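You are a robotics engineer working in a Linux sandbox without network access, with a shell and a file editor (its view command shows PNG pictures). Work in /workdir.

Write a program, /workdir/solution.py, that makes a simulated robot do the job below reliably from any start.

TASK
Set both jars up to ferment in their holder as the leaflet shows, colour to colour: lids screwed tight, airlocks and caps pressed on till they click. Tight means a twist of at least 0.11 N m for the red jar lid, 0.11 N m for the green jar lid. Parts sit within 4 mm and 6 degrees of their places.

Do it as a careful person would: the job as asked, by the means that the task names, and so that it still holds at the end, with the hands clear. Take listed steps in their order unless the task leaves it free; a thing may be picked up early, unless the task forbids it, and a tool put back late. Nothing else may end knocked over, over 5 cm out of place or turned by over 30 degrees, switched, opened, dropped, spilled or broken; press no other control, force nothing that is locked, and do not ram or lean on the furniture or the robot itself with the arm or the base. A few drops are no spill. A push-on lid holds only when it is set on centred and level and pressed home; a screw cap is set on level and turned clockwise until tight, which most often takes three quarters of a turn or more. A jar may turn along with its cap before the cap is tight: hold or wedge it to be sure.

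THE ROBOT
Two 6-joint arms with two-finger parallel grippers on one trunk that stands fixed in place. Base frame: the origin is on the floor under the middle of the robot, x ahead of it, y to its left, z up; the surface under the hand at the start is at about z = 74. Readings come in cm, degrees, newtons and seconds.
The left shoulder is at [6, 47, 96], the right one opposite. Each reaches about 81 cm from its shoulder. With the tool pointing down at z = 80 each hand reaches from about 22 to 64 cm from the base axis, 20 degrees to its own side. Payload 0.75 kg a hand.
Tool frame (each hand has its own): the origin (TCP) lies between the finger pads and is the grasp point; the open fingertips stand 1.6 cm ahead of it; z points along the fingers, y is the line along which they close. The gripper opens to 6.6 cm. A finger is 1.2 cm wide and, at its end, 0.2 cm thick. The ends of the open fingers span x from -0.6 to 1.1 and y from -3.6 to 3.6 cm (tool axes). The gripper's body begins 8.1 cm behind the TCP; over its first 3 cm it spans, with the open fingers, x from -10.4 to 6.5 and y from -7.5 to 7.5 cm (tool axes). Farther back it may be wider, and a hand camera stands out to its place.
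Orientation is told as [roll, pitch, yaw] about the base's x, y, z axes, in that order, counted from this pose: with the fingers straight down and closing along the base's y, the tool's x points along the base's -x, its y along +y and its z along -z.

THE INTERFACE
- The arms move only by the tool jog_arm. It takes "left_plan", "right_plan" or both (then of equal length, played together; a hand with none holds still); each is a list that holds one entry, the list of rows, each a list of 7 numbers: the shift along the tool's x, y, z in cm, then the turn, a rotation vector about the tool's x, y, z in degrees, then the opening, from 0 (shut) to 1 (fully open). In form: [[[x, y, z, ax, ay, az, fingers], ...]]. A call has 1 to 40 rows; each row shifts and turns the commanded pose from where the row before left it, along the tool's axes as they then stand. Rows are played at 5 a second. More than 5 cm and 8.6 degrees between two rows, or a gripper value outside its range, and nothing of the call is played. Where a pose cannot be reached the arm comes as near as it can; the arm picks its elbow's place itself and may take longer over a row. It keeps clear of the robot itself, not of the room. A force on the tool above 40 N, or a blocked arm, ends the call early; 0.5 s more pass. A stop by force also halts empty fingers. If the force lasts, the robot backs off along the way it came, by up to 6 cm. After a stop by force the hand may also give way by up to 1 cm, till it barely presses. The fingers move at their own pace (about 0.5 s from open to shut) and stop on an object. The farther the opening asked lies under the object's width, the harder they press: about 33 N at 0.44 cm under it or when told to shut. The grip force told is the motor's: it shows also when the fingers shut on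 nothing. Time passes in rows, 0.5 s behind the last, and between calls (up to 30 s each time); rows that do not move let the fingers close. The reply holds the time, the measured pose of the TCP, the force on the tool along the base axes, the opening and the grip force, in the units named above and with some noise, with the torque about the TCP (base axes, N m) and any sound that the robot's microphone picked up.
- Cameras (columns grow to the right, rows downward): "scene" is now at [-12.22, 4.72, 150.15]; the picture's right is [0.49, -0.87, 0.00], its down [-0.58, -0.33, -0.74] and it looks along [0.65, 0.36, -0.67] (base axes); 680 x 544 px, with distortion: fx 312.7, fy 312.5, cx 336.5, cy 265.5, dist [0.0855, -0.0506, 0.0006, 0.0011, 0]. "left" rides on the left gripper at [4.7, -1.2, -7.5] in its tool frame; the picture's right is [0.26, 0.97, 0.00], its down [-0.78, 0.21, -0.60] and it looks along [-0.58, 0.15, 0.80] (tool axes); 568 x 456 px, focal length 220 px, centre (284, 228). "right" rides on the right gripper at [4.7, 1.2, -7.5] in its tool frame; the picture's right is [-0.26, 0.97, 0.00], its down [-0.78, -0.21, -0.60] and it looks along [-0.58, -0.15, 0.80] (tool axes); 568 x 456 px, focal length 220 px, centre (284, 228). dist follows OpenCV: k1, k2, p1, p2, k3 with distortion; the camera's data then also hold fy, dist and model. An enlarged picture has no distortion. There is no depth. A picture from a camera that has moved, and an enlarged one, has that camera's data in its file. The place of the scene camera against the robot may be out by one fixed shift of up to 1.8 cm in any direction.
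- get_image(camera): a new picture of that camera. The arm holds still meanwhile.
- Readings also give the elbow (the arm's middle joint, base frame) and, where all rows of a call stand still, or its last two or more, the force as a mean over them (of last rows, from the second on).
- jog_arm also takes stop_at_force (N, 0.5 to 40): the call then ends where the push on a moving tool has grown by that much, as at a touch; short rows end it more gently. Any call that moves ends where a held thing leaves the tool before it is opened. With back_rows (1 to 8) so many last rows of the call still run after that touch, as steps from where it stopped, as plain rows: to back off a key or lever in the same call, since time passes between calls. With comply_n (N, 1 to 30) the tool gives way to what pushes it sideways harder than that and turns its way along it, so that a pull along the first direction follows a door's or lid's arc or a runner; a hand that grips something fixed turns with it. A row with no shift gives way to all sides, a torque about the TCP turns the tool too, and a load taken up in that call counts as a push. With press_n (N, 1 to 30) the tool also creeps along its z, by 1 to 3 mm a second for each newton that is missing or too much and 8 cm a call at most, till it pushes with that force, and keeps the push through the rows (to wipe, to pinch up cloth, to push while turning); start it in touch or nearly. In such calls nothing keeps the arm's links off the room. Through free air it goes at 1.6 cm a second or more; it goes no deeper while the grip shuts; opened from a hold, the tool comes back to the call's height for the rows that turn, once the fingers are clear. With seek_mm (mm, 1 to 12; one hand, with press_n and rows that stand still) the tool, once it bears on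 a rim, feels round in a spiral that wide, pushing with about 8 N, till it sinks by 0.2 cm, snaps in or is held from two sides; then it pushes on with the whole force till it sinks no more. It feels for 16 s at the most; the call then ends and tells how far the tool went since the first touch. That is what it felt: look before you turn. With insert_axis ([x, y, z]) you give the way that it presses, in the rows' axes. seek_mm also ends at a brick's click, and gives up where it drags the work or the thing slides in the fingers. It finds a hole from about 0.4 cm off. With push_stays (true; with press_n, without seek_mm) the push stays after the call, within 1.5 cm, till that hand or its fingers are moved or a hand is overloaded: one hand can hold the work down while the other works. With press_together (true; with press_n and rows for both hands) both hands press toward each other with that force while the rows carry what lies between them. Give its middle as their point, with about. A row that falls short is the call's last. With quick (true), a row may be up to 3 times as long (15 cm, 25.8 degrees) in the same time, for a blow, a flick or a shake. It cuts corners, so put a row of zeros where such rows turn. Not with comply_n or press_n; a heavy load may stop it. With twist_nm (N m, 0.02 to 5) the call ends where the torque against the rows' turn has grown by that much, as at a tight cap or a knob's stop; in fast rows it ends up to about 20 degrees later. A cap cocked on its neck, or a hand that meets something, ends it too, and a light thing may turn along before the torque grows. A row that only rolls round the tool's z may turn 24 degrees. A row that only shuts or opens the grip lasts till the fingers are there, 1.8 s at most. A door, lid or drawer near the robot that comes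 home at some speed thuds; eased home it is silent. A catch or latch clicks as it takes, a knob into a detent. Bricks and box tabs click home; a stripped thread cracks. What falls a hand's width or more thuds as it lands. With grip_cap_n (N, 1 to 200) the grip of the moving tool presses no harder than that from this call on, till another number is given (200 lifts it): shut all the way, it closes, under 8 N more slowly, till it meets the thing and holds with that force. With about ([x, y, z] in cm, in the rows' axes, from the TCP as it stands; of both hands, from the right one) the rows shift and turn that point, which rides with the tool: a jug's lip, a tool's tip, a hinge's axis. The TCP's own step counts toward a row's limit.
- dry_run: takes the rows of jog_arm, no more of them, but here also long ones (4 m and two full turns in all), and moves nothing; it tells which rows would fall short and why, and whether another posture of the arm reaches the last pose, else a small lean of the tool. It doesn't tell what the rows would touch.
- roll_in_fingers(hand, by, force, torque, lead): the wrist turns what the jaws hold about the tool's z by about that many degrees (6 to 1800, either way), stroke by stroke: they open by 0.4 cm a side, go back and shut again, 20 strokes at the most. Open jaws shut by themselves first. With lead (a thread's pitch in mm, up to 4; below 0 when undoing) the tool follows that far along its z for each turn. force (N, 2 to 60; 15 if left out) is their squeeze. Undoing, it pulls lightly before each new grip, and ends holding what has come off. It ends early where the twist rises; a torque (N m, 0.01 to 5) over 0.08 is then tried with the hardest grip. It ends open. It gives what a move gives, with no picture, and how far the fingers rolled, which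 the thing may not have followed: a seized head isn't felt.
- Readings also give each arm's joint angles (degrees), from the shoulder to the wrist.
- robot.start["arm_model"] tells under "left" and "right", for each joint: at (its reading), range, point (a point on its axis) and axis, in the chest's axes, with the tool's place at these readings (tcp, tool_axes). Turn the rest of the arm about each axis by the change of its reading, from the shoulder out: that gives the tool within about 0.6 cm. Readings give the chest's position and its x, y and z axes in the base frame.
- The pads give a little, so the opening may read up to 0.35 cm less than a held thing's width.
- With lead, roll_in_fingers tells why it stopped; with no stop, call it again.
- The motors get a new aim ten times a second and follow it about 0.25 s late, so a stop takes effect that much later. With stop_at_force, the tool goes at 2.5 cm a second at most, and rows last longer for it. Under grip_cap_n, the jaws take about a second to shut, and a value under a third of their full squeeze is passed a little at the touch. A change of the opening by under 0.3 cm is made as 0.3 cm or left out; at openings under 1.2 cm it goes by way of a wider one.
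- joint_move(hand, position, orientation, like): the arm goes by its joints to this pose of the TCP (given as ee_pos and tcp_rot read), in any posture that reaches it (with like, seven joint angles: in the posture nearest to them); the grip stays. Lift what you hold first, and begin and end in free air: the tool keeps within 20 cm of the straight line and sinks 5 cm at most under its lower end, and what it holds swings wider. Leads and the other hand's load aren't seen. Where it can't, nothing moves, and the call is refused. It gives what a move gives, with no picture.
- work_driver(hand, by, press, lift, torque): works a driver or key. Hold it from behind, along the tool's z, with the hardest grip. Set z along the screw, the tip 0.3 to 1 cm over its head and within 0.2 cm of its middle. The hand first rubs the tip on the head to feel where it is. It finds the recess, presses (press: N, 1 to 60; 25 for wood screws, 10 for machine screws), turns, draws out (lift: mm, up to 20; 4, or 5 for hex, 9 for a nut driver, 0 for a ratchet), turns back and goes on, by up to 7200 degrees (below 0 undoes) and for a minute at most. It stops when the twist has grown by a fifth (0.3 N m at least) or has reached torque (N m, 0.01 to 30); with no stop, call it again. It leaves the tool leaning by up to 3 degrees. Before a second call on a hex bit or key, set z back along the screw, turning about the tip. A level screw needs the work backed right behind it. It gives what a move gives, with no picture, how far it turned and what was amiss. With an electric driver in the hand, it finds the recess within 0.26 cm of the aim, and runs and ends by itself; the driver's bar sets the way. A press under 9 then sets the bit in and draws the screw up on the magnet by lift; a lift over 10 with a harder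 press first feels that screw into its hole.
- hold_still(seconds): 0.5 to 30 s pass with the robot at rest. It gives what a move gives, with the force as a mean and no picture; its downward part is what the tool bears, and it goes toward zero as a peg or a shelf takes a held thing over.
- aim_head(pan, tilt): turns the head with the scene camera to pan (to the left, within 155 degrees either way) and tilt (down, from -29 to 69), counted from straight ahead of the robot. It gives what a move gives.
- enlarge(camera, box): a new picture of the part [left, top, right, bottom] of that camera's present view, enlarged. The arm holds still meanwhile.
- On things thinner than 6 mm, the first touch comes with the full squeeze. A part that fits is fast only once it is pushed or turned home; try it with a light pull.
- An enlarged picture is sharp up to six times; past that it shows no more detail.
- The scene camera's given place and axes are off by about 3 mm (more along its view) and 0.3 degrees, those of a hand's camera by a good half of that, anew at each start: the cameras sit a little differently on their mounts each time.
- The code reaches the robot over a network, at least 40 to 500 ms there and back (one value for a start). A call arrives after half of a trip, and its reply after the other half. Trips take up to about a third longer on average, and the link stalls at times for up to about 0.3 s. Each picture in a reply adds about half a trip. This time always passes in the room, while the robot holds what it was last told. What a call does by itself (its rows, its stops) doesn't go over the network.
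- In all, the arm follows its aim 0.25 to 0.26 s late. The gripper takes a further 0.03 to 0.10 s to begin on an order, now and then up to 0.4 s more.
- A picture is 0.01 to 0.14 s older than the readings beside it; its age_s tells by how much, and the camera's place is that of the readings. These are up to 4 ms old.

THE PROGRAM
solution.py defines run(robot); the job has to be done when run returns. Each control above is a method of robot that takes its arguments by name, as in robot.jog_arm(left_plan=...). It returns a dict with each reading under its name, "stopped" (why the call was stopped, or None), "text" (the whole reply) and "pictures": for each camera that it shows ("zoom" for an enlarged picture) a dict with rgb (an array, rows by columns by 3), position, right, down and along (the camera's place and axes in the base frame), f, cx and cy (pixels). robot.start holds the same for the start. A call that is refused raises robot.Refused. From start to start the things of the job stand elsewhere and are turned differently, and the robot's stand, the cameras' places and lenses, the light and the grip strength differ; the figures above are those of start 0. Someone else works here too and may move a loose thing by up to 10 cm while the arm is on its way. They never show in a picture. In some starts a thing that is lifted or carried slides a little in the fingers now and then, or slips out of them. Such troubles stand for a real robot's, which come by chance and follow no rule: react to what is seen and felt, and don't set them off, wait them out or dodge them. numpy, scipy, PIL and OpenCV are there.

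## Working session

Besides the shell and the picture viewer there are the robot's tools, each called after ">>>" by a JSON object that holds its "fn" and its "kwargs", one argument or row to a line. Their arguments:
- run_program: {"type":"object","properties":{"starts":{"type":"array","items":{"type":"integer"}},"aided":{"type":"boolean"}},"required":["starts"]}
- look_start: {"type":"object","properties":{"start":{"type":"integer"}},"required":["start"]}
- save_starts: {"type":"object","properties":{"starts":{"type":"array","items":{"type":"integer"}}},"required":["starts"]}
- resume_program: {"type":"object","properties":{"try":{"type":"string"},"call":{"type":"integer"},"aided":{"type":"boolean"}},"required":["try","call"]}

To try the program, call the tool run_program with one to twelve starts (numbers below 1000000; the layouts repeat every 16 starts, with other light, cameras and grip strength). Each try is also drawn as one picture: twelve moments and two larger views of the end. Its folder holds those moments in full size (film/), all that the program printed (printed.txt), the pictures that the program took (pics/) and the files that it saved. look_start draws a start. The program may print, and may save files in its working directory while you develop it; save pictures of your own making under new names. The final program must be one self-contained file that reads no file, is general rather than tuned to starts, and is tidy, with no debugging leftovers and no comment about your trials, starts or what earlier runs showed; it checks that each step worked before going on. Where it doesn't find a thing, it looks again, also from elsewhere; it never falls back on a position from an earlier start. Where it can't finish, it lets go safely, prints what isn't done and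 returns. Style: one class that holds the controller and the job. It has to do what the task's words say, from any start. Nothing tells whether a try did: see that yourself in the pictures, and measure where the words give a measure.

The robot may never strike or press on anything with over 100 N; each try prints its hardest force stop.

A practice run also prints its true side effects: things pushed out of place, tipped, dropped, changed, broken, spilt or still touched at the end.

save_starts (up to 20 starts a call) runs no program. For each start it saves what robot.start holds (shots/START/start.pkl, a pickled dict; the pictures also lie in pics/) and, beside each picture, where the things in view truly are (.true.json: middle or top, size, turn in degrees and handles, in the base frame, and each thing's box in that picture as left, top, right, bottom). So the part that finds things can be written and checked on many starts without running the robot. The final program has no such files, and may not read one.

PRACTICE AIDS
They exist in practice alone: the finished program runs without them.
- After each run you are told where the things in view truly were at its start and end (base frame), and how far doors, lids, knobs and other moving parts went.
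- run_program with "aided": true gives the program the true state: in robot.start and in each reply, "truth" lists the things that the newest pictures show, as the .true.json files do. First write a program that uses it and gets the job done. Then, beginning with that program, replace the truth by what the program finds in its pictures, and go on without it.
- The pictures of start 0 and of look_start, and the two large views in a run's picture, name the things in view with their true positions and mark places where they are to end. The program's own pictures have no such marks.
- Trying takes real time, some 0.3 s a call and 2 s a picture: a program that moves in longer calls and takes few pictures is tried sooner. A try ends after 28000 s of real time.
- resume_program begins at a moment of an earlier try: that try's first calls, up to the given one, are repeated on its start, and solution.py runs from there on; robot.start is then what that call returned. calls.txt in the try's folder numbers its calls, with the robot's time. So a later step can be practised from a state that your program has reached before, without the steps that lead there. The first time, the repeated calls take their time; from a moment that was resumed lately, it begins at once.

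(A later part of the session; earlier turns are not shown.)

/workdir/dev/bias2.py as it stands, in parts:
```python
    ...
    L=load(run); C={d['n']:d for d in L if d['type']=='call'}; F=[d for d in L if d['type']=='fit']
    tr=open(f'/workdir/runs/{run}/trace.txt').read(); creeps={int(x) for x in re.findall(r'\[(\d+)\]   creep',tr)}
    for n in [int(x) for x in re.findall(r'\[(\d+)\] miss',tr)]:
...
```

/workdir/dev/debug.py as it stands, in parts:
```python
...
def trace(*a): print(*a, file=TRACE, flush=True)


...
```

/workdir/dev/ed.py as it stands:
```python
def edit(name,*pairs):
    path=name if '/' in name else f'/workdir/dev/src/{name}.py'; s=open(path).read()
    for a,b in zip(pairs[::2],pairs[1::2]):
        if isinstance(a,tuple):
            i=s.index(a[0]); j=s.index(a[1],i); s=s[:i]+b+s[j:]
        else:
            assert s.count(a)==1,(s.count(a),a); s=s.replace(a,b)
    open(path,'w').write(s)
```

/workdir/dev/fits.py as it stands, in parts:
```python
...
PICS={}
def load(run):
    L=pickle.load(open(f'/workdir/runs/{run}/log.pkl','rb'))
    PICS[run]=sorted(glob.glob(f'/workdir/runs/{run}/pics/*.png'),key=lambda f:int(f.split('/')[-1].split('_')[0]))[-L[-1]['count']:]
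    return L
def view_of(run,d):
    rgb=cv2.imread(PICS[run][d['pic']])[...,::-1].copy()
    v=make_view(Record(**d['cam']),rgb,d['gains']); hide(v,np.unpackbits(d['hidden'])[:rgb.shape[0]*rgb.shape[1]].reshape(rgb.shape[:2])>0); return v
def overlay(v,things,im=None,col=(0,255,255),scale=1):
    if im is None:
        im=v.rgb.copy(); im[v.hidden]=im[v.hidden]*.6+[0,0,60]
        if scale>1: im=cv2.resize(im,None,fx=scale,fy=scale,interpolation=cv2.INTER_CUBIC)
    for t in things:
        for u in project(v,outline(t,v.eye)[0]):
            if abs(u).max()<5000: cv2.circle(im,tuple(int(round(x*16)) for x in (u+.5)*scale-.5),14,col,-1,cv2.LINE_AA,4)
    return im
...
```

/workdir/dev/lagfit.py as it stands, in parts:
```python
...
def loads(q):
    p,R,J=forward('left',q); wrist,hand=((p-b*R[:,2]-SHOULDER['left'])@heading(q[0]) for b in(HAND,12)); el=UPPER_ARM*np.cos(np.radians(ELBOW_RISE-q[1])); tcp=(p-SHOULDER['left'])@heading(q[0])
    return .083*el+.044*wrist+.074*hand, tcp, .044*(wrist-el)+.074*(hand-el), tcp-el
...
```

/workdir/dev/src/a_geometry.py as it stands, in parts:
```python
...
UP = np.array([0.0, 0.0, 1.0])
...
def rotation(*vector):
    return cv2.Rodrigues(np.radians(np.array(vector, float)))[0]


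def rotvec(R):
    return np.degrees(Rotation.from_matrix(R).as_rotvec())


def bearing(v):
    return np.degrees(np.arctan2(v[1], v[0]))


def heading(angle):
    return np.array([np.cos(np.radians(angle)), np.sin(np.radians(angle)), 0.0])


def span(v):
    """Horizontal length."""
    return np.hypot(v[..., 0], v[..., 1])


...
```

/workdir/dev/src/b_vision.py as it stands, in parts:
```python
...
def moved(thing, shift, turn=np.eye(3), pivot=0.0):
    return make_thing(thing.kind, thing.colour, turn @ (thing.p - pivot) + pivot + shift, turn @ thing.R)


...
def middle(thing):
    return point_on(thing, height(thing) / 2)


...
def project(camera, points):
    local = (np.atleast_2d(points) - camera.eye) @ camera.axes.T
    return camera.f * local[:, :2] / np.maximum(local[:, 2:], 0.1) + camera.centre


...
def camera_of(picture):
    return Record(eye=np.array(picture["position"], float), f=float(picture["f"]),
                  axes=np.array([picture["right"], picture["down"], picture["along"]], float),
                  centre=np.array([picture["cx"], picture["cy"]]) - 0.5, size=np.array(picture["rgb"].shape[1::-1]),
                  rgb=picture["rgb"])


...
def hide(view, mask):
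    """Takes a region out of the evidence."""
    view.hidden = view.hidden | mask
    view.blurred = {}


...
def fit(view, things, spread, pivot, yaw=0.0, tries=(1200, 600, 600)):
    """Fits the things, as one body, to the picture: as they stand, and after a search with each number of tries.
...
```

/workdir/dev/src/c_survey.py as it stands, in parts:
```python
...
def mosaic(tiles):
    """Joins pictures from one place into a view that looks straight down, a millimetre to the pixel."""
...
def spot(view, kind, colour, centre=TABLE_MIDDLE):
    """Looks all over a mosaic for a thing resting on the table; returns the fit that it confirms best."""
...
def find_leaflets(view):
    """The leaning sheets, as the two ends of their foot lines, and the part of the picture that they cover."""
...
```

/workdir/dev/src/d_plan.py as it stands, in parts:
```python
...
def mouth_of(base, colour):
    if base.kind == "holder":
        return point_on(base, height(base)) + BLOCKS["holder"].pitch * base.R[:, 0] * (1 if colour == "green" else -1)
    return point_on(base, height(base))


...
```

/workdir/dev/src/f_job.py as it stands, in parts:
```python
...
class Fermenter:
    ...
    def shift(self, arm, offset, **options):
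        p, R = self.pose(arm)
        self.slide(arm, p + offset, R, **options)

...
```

```bash
cd /workdir/dev; cat > checks.py <<'E'
from fits import *
import re
G={}
for run in sys.argv[1:]:
    L=load(run); ns=[int(x)+2 for x in re.findall(r'\[(\d+)\] t\d+ cpu\d+ check',open(f'/workdir/runs/{run}/trace.txt').read())]
    for n in ns:
        D=[d for d in L if d['type']=='fit' and d['n']==n]
        if not D: continue
        d=D[0]; v=view_of(run,d); r=fit(v,d['things'],d['spread'],d['pivot'],d['yaw'])
        G.setdefault(d['things'][0].kind,[]).append('%s:%d q%.2f xy%.2f z%+.2f t%.0f'%(run[-1],n,r.quality,span(r.shift),r.shift[2],np.linalg.norm(rotvec(r.turn)[:2])))
for k,x in G.items(): print(k,' | '.join(x))
E
python3 - <<'E'
from ed import edit
edit('b_vision','''profile=[(2.93, 0), (2.93, 1.6), (2.81, 1.74), (1.09, 1.76), (1.09, 2.88)],
                  rings=[(2.93, 0.04), (2.81, 1.74), (1.09, 1.785), (1.1, 2.87), (0.51, 2.88)],''','''profile=[(2.945, 0), (2.945, 1.6), (2.825, 1.74), (1.1, 1.76), (1.1, 2.89)],
                  rings=[(2.945, 0.035), (2.825, 1.74), (1.095, 1.79), (1.105, 2.88), (0.513, 2.89)],''')
E
python3 checks.py 033_start1 033_start2 033_start3 033_start4 033_start5 033_start6; python3 fits.py 033_start5 'd["spread"][3]==3 and d["spread"][4]==3' 4
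```

```text
jar 1:1013 q0.80 xy0.11 z+0.00 t0 | 2:320 q0.76 xy0.05 z-0.01 t0 | 2:365 q0.83 xy0.19 z+0.05 t0 | 3:295 q0.76 xy0.25 z+0.07 t0 | 3:367 q0.73 xy0.16 z+0.05 t0 | 4:788 q0.76 xy0.07 z+0.03 t0 | 5:148 q0.69 xy0.02 z+0.02 t0 | 5:192 q0.81 xy0.10 z+0.03 t0 | 6:107 q0.67 xy0.13 z+0.04 t0 | 6:157 q0.67 xy0.12 z+0.05 t0
weight 1:1302 q0.89 xy0.19 z+0.11 t0 | 2:707 q0.91 xy0.14 z+0.08 t0 | 2:762 q0.89 xy0.12 z+0.13 t1 | 3:993 q0.87 xy0.17 z+0.09 t0 | 3:1046 q0.87 xy0.13 z+0.10 t0 | 4:839 q0.88 xy0.09 z+0.20 t0 | 5:236 q0.88 xy0.14 z+0.09 t0 | 5:294 q0.89 xy0.04 z+0.12 t0 | 6:1049 q0.88 xy0.17 z+0.10 t0
lid 1:1413 q0.79 xy0.32 z-0.01 t0 | 2:845 q0.83 xy0.24 z+0.00 t0 | 2:936 q0.89 xy0.23 z-0.02 t0 | 3:1345 q0.86 xy0.31 z-0.04 t0 | 3:1453 q0.83 xy0.16 z-0.05 t0 | 4:907 q0.88 xy0.25 z-0.07 t0 | 5:393 q0.78 xy0.23 z-0.07 t0 | 5:461 q0.86 xy0.16 z-0.05 t0 | 6:1164 q0.76 xy0.11 z-0.08 t0
airlock 1:1454 q0.84 xy0.07 z-0.00 t1 | 2:1019 q0.79 xy0.25 z-0.10 t1 | 2:1083 q0.85 xy0.09 z+0.02 t1 | 3:1534 q0.82 xy0.15 z-0.01 t1 | 3:1598 q0.84 xy0.13 z+0.01 t1 | 4:949 q0.79 xy0.11 z-0.01 t0 | 5:571 q0.85 xy0.02 z-0.06 t1 | 5:621 q0.84 xy0.04 z-0.03 t0 | 6:1243 q0.85 xy0.04 z-0.02 t0
float 1:1513 q0.55 xy0.15 z-0.09 t3 | 2:1193 q0.55 xy0.05 z-0.20 t3 | 2:1235 q0.45 xy0.03 z-0.08 t3 | 3:1910 q0.25 xy0.51 z+0.06 t1 | 3:1956 q0.46 xy0.14 z-0.23 t2 | 4:1011 q0.63 xy0.28 z+0.21 t1 | 5:664 q0.53 xy0.08 z-0.19 t3 | 5:705 q0.59 xy0.11 z-0.14 t3 | 6:1331 q0.59 xy0.11 z+0.06 t1
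cap 1:1601 q0.97 xy0.03 z+0.01 t1 | 2:1277 q0.96 xy0.02 z-0.06 t1 | 2:1369 q0.97 xy0.11 z-0.04 t1 | 3:1997 q0.82 xy0.94 z+0.22 t3 | 3:2009 q0.79 xy1.17 z+0.15 t3 | 3:2021 q0.88 xy1.11 z+0.23 t4 | 3:2033 q0.79 xy1.42 z+0.19 t3 | 3:2045 q0.86 xy1.15 z+0.25 t3 | 3:2057 q0.75 xy1.44 z+0.21 t3 | 3:2069 q0.84 xy1.12 z+0.24 t4 | 3:2081 q0.73 xy1.24 z-0.04 t2 | 3:2093 q0.86 xy1.13 z+0.23 t4 | 3:2105 q0.73 xy1.12 z-0.24 t2 | 3:2117 q0.86 xy1.05 z+0.24 t3 | 3:2129 q0.75 xy1.44 z+0.34 t2 | 3:2282 q0.96 xy0.06 z-0.02 t0 | 4:1079 q0.69 xy0.28 z+0.39 t2 | 4:1099 q0.63 xy0.18 z+0.20 t3 | 4:1111 q0.69 xy0.29 z+0.20 t4 | 4:1128 q0.94 xy0.12 z-0.15 t0 | 5:747 q0.94 xy0.10 z-0.04 t1 | 5:792 q0.95 xy0.03 z+0.07 t0 | 5:809 q0.96 xy0.01 z-0.04 t0 | 6:1438 q0.67 xy0.30 z+0.37 t3 | 6:1458 q0.67 xy0.25 z+0.35 t3 | 6:1470 q0.64 xy0.28 z+0.31 t3 | 6:1490 q0.68 xy0.18 z+0.32 t2 | 6:1502 q0.66 xy0.23 z+0.37 t2 | 6:1518 q0.97 xy0.08 z-0.02 t0
```

View /workdir/pics/a.png

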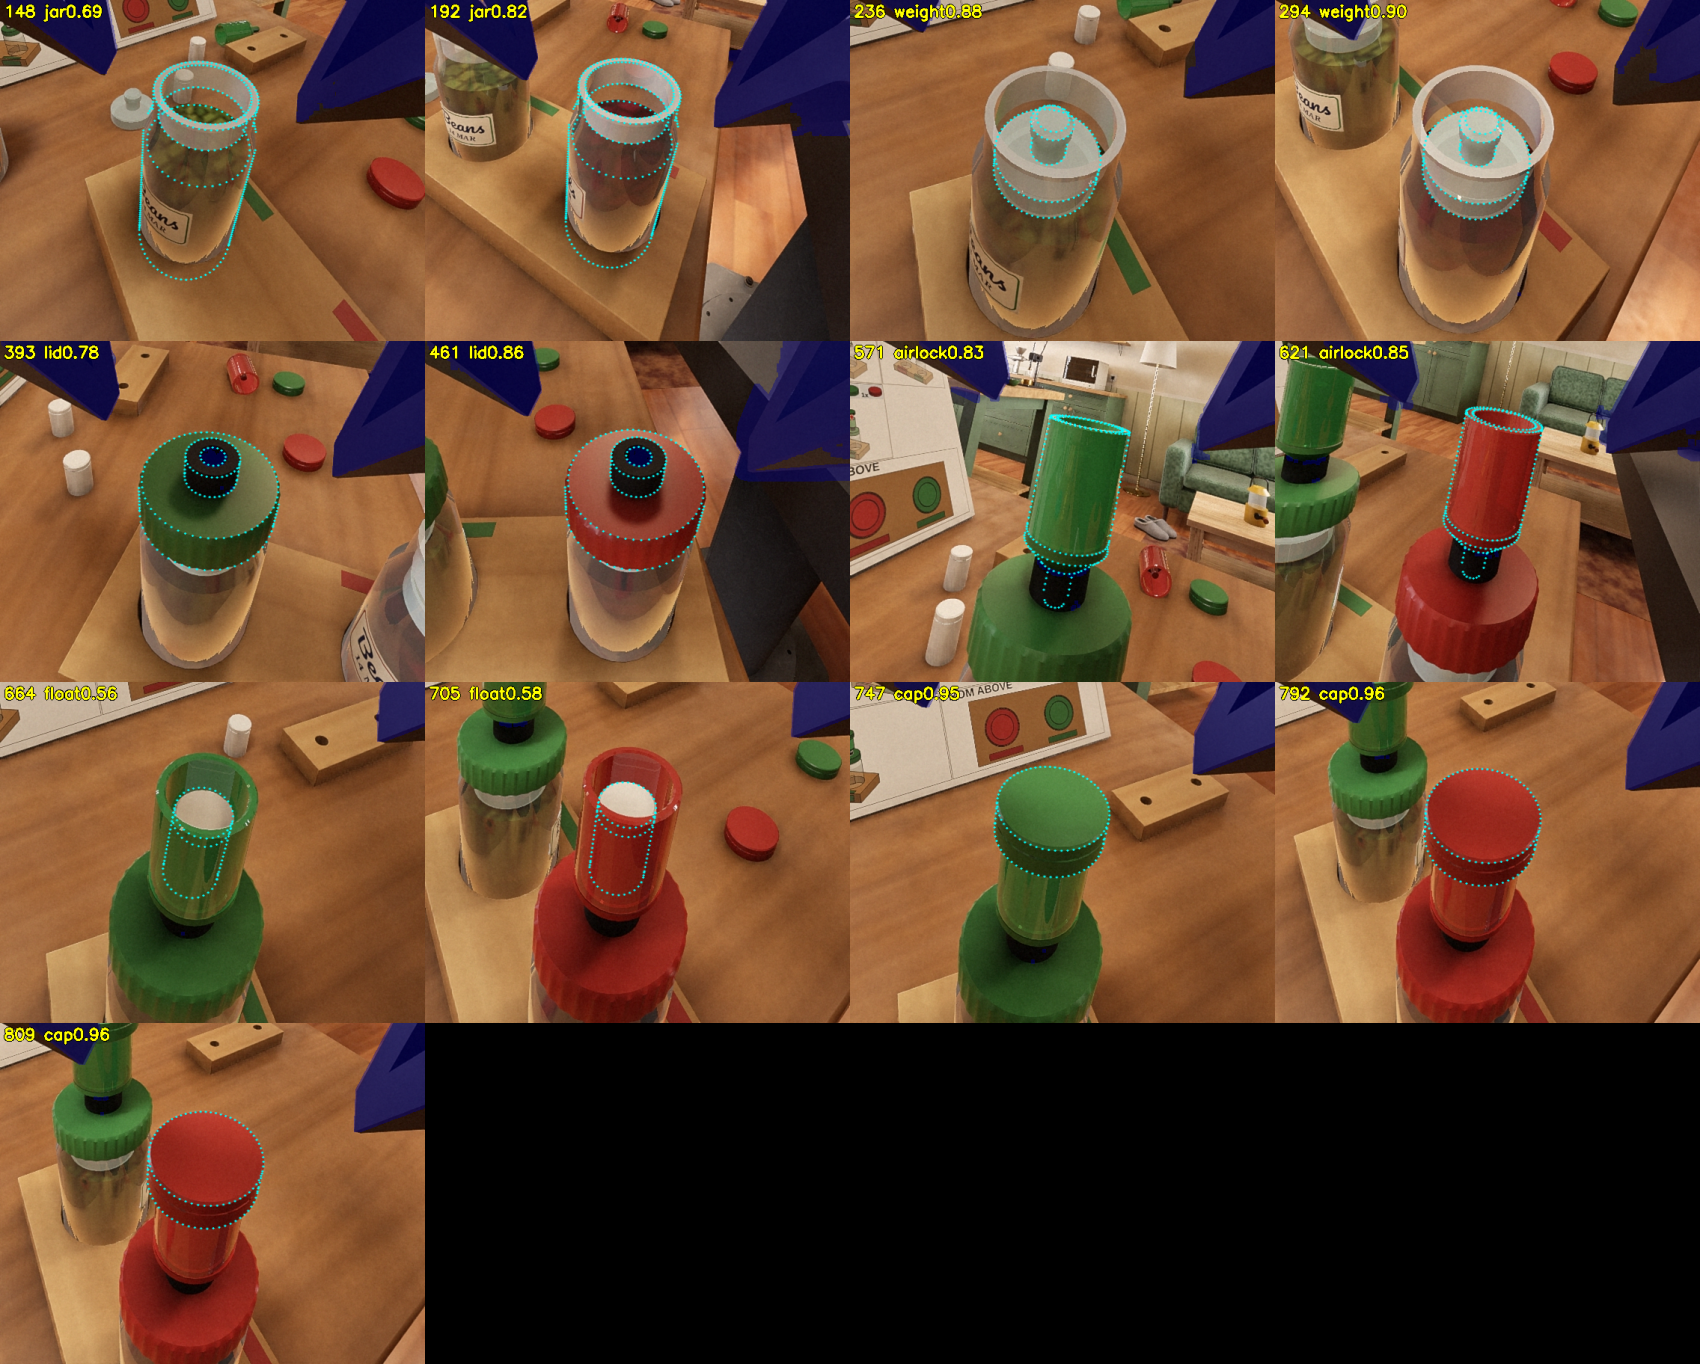

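```bash
cd /workdir/dev; cat > resurvey.py <<'E'
from fits import *
import json,re
def surveys(run):
    L=load(run); pic=-1; out=[]; state=None; tiles=[]
    for d in L:
        if d['type']=='state': state=d['state']
        if d['type']=='call' and d['name'] in('enlarge','get_image'):
            pic+=1
            if d['name']=='enlarge' and d['args']['camera']=='scene': tiles.append(PICS[run][pic]); n=d['n']; truth=d['reply'].get('truth'); continue
        if d['type']=='call' and tiles: out.append((n,tiles,state,truth)); tiles=[]
    return out
def tile(f):
    j=json.load(open(f[:-4]+'.json')); j=j.get('camera',j) if isinstance(j.get('camera'),dict) else j
    return camera_of(dict(j,rgb=cv2.imread(f)[...,::-1].copy()))
if __name__=='__main__':
    S=surveys('033_start6'); print([s[0] for s in S]); print(open(S[0][1][0][:-4]+'.json').read())
E
python3 resurvey.py; cat t_survey.py | head -30
```

```text
[12, 320, 349, 379, 542, 776, 895, 1467, 1499]
{"position": [-12.15, 2.29, 148.82], "right": [0.2588, -0.9659, 0.0], "down": [-0.7407, -0.1985, -0.6418], "along": [0.6199, 0.1661, -0.7669], "f": 1191.0, "cx": 724.5, "cy": 433.6, "age_s": 0.042}
import sys,pickle,time; sys.path.insert(0,'dev')
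from util import sheet
exec(open('dev/src/a_geometry.py').read()+open('dev/src/b_vision.py').read()+open('dev/src/c_survey.py').read())
np.set_printoptions(precision=2,suppress=True,linewidth=200)
RUNS=['020_start16']+[f'019_start{i}' for i in range(17,24)]+[f'020_start{i}' for i in range(24,32)]
WANT=[(k,c) for k in('jar','lid','airlock','cap') for c in('red','green')]+[('weight',None),('float',None)]*2
def tkind(n):
    k={'jar holder':'holder','beet jar':'jar','bean jar':'jar','glass weight':'weight','airlock float':'float','drying block':'rack'}.get(n) or ('lid' if n.endswith('jar lid') else 'cap' if n.endswith('airlock cap') else 'airlock' if n.endswith('airlock') else None)
    return k,('red' if n[:3] in('red','bee') else 'green' if n[:3] in('gre','bea') else None)
def draw(view,things,scale=1,im=None):
    im=cv2.resize(view.rgb,None,fx=scale,fy=scale,interpolation=cv2.INTER_CUBIC) if im is None else im
    for t in things:
        for u in project(view,outline(t,view.eye)[0]):
            if abs(u).max()<5000: cv2.circle(im,tuple(int(round(x*16)) for x in (u+.5)*scale-.5),12,(0,255,255),-1,cv2.LINE_AA,4)
    return im
def truth_things(truth):
    out=[]
    for x in truth:
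        k,c=tkind(x['name'])
        if k is None: continue
        if x['tilt']>60 and k=='airlock': t=resting(k,c,x['centre'],x['yaw']+180)
        else: t=make_thing(k,c,[*x['centre'][:2],x['foot_top_z'][0]],rotation(0,0,x['yaw']))
        out.append(t)
    return out
if __name__=='__main__':
    ims=[];tabs={}
    for i in eval(sys.argv[1]):
        L=pickle.load(open(f'runs/{RUNS[i]}/log.pkl','rb')); t0=time.time()
        v=mosaic([camera_of(d['pic']) for d in L[1:]]); z0=v.eye[2]; T=read_table(v,WANT,None,lambda h:{}); tabs[i]=T
        E=[];out=''
```

```bash
cd /workdir/dev; python3 - <<'E'
from resurvey import *
import time
ims=[]
for run,pick in (('033_start6',(320,895,1499)),('033_start3',(520,1250,1615,2130)),('033_start1',(1220,))):
    S=surveys(run)
    for want in pick:
        n,tiles,state,truth=min(S,key=lambda s:abs(s[0]-want)); st=pickle.loads(state); W=st['world']
        v=mosaic([tile(f) for f in tiles]); v.eye=v.eye-W.sag*UP; hide(v,find_leaflets(v)[1])
        H=[t for t in truth if t['name']=='jar holder'][0]; h=W.holder
        stacks=st['stacks']
        def body(h): return [h]+[moved(t,(mouth_of(h,c)-s[0].p)*[1,1,0]) for c,s in stacks.items() for t in s]
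        o=f"{run} {n} truth {H['centre'][:2]} {H['yaw']} map {h.p[:2]} {bearing(h.R[:,0]):.0f} n{len(body(h))}"
        for off in (0,3,7):
            h2=moved(h,off*heading(50+n),rotation(0,0,2*off),h.p); t0=time.time()
            r=fit(v,body(h2),np.array([.5,.5,0,0,0,2]),middle(h2)); r2=fit(v,body(h2),np.array([5,5,0,0,0,15]),middle(h2),tries=[9000]*4)
            o+=f"\n    off{off}: near q{r.quality:.2f} d{span(r.thing.p-h.p):.1f} wide q{r2.quality:.2f} d{span(r2.thing.p-h.p):.1f} {time.time()-t0:.1f}s"
            if off==0: best=r
        r=spot(v,'holder',None); o+=f" spot q{r.quality:.2f} d{span(r.thing.p-h.p):.1f} body {fit(v,body(r.thing),np.array([.5,.5,0,0,0,2]),middle(r.thing)).quality:.2f}"
        print(o); im=overlay(v,best.things); c=project(v,h.p+6*UP)[0].astype(int); ims.append(cv2.getRectSubPix(im,(420,420),tuple(map(float,c))))
cv2.imwrite('/workdir/pics/a.png',np.vstack([np.hstack(ims[:4]),np.hstack(ims[4:])])[...,::-1])
E
```

```text
033_start6 320 truth [45.5, 7.7] 96.0 map [45.61  7.29] 96 n3
    off0: near q0.67 d0.1 wide q0.67 d0.1 1.4s
    off3: near q0.41 d2.5 wide q0.67 d0.1 1.2s
    off7: near q0.27 d6.9 wide q0.67 d0.1 1.0s spot q0.46 d34.5 body 0.24
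033_start6 895 truth [38.8, -6.7] 140.0 map [45.61  7.29] 96 n3
    off0: near q0.09 d0.3 wide q0.17 d15.3 1.1s
    off3: near q0.08 d3.0 wide q0.38 d15.7 1.1s
    off7: near q0.10 d7.0 wide q0.42 d13.4 1.1s spot q0.71 d16.0 body 0.75
033_start6 1499 truth [38.7, -6.6] 140.0 map [38.96 -7.25] 140 n7
    off0: near q0.51 d0.1 wide q0.51 d0.1 1.7s
    off3: near q0.40 d0.8 wide q0.51 d0.1 1.7s
    off7: near q0.17 d6.3 wide q0.51 d0.1 1.8s spot q0.69 d0.1 body 0.51
033_start3 518 truth [46.4, 7.7] 155.0 map [46.08  7.57] 155 n3
    off0: near q0.72 d0.1 wide q0.72 d0.1 1.1s
    off3: near q0.72 d0.1 wide q0.72 d0.1 1.3s
    off7: near q0.23 d6.4 wide q0.72 d0.1 1.2s spot q0.69 d0.0 body 0.70
033_start3 1247 truth [46.4, 7.7] 155.0 map [46.04  7.54] 155 n5
    off0: near q0.61 d0.2 wide q0.61 d0.2 1.4s
    off3: near q0.61 d0.2 wide q0.60 d0.2 1.3s
    off7: near q0.18 d7.1 wide q0.61 d0.2 1.2s spot q0.69 d0.0 body 0.61
033_start3 1618 truth [46.6, 7.9] 155.0 map [46.07  7.52] 155 n9
    off0: near q0.50 d0.3 wide q0.50 d0.3 2.1s
    off3: near q0.37 d1.4 wide q0.51 d0.3 1.7s
    off7: near q0.18 d5.9 wide q0.50 d0.3 2.1s spot q0.64 d0.3 body 0.50
033_start3 2138 truth [46.7, 7.8] 154.0 map [46.38  7.65] 155 n12
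    off0: near q0.45 d0.1 wide q0.45 d0.1 2.0s
    off3: near q0.36 d1.7 wide q0.34 d13.1 1.8s
    off7: near q0.23 d7.6 wide q0.36 d14.6 1.8s spot q0.73 d0.0 body 0.45
033_start1 1217 truth [55.4, 6.5] 4.0 map [53.62  6.29] 3 n2
    off0: near q0.84 d0.0 wide q0.85 d0.0 0.9s
    off3: near q0.46 d2.2 wide q0.85 d0.0 0.8s
    off7: near q0.27 d7.0 wide q0.84 d0.0 1.0s spot q0.87 d0.1 body 0.85
```

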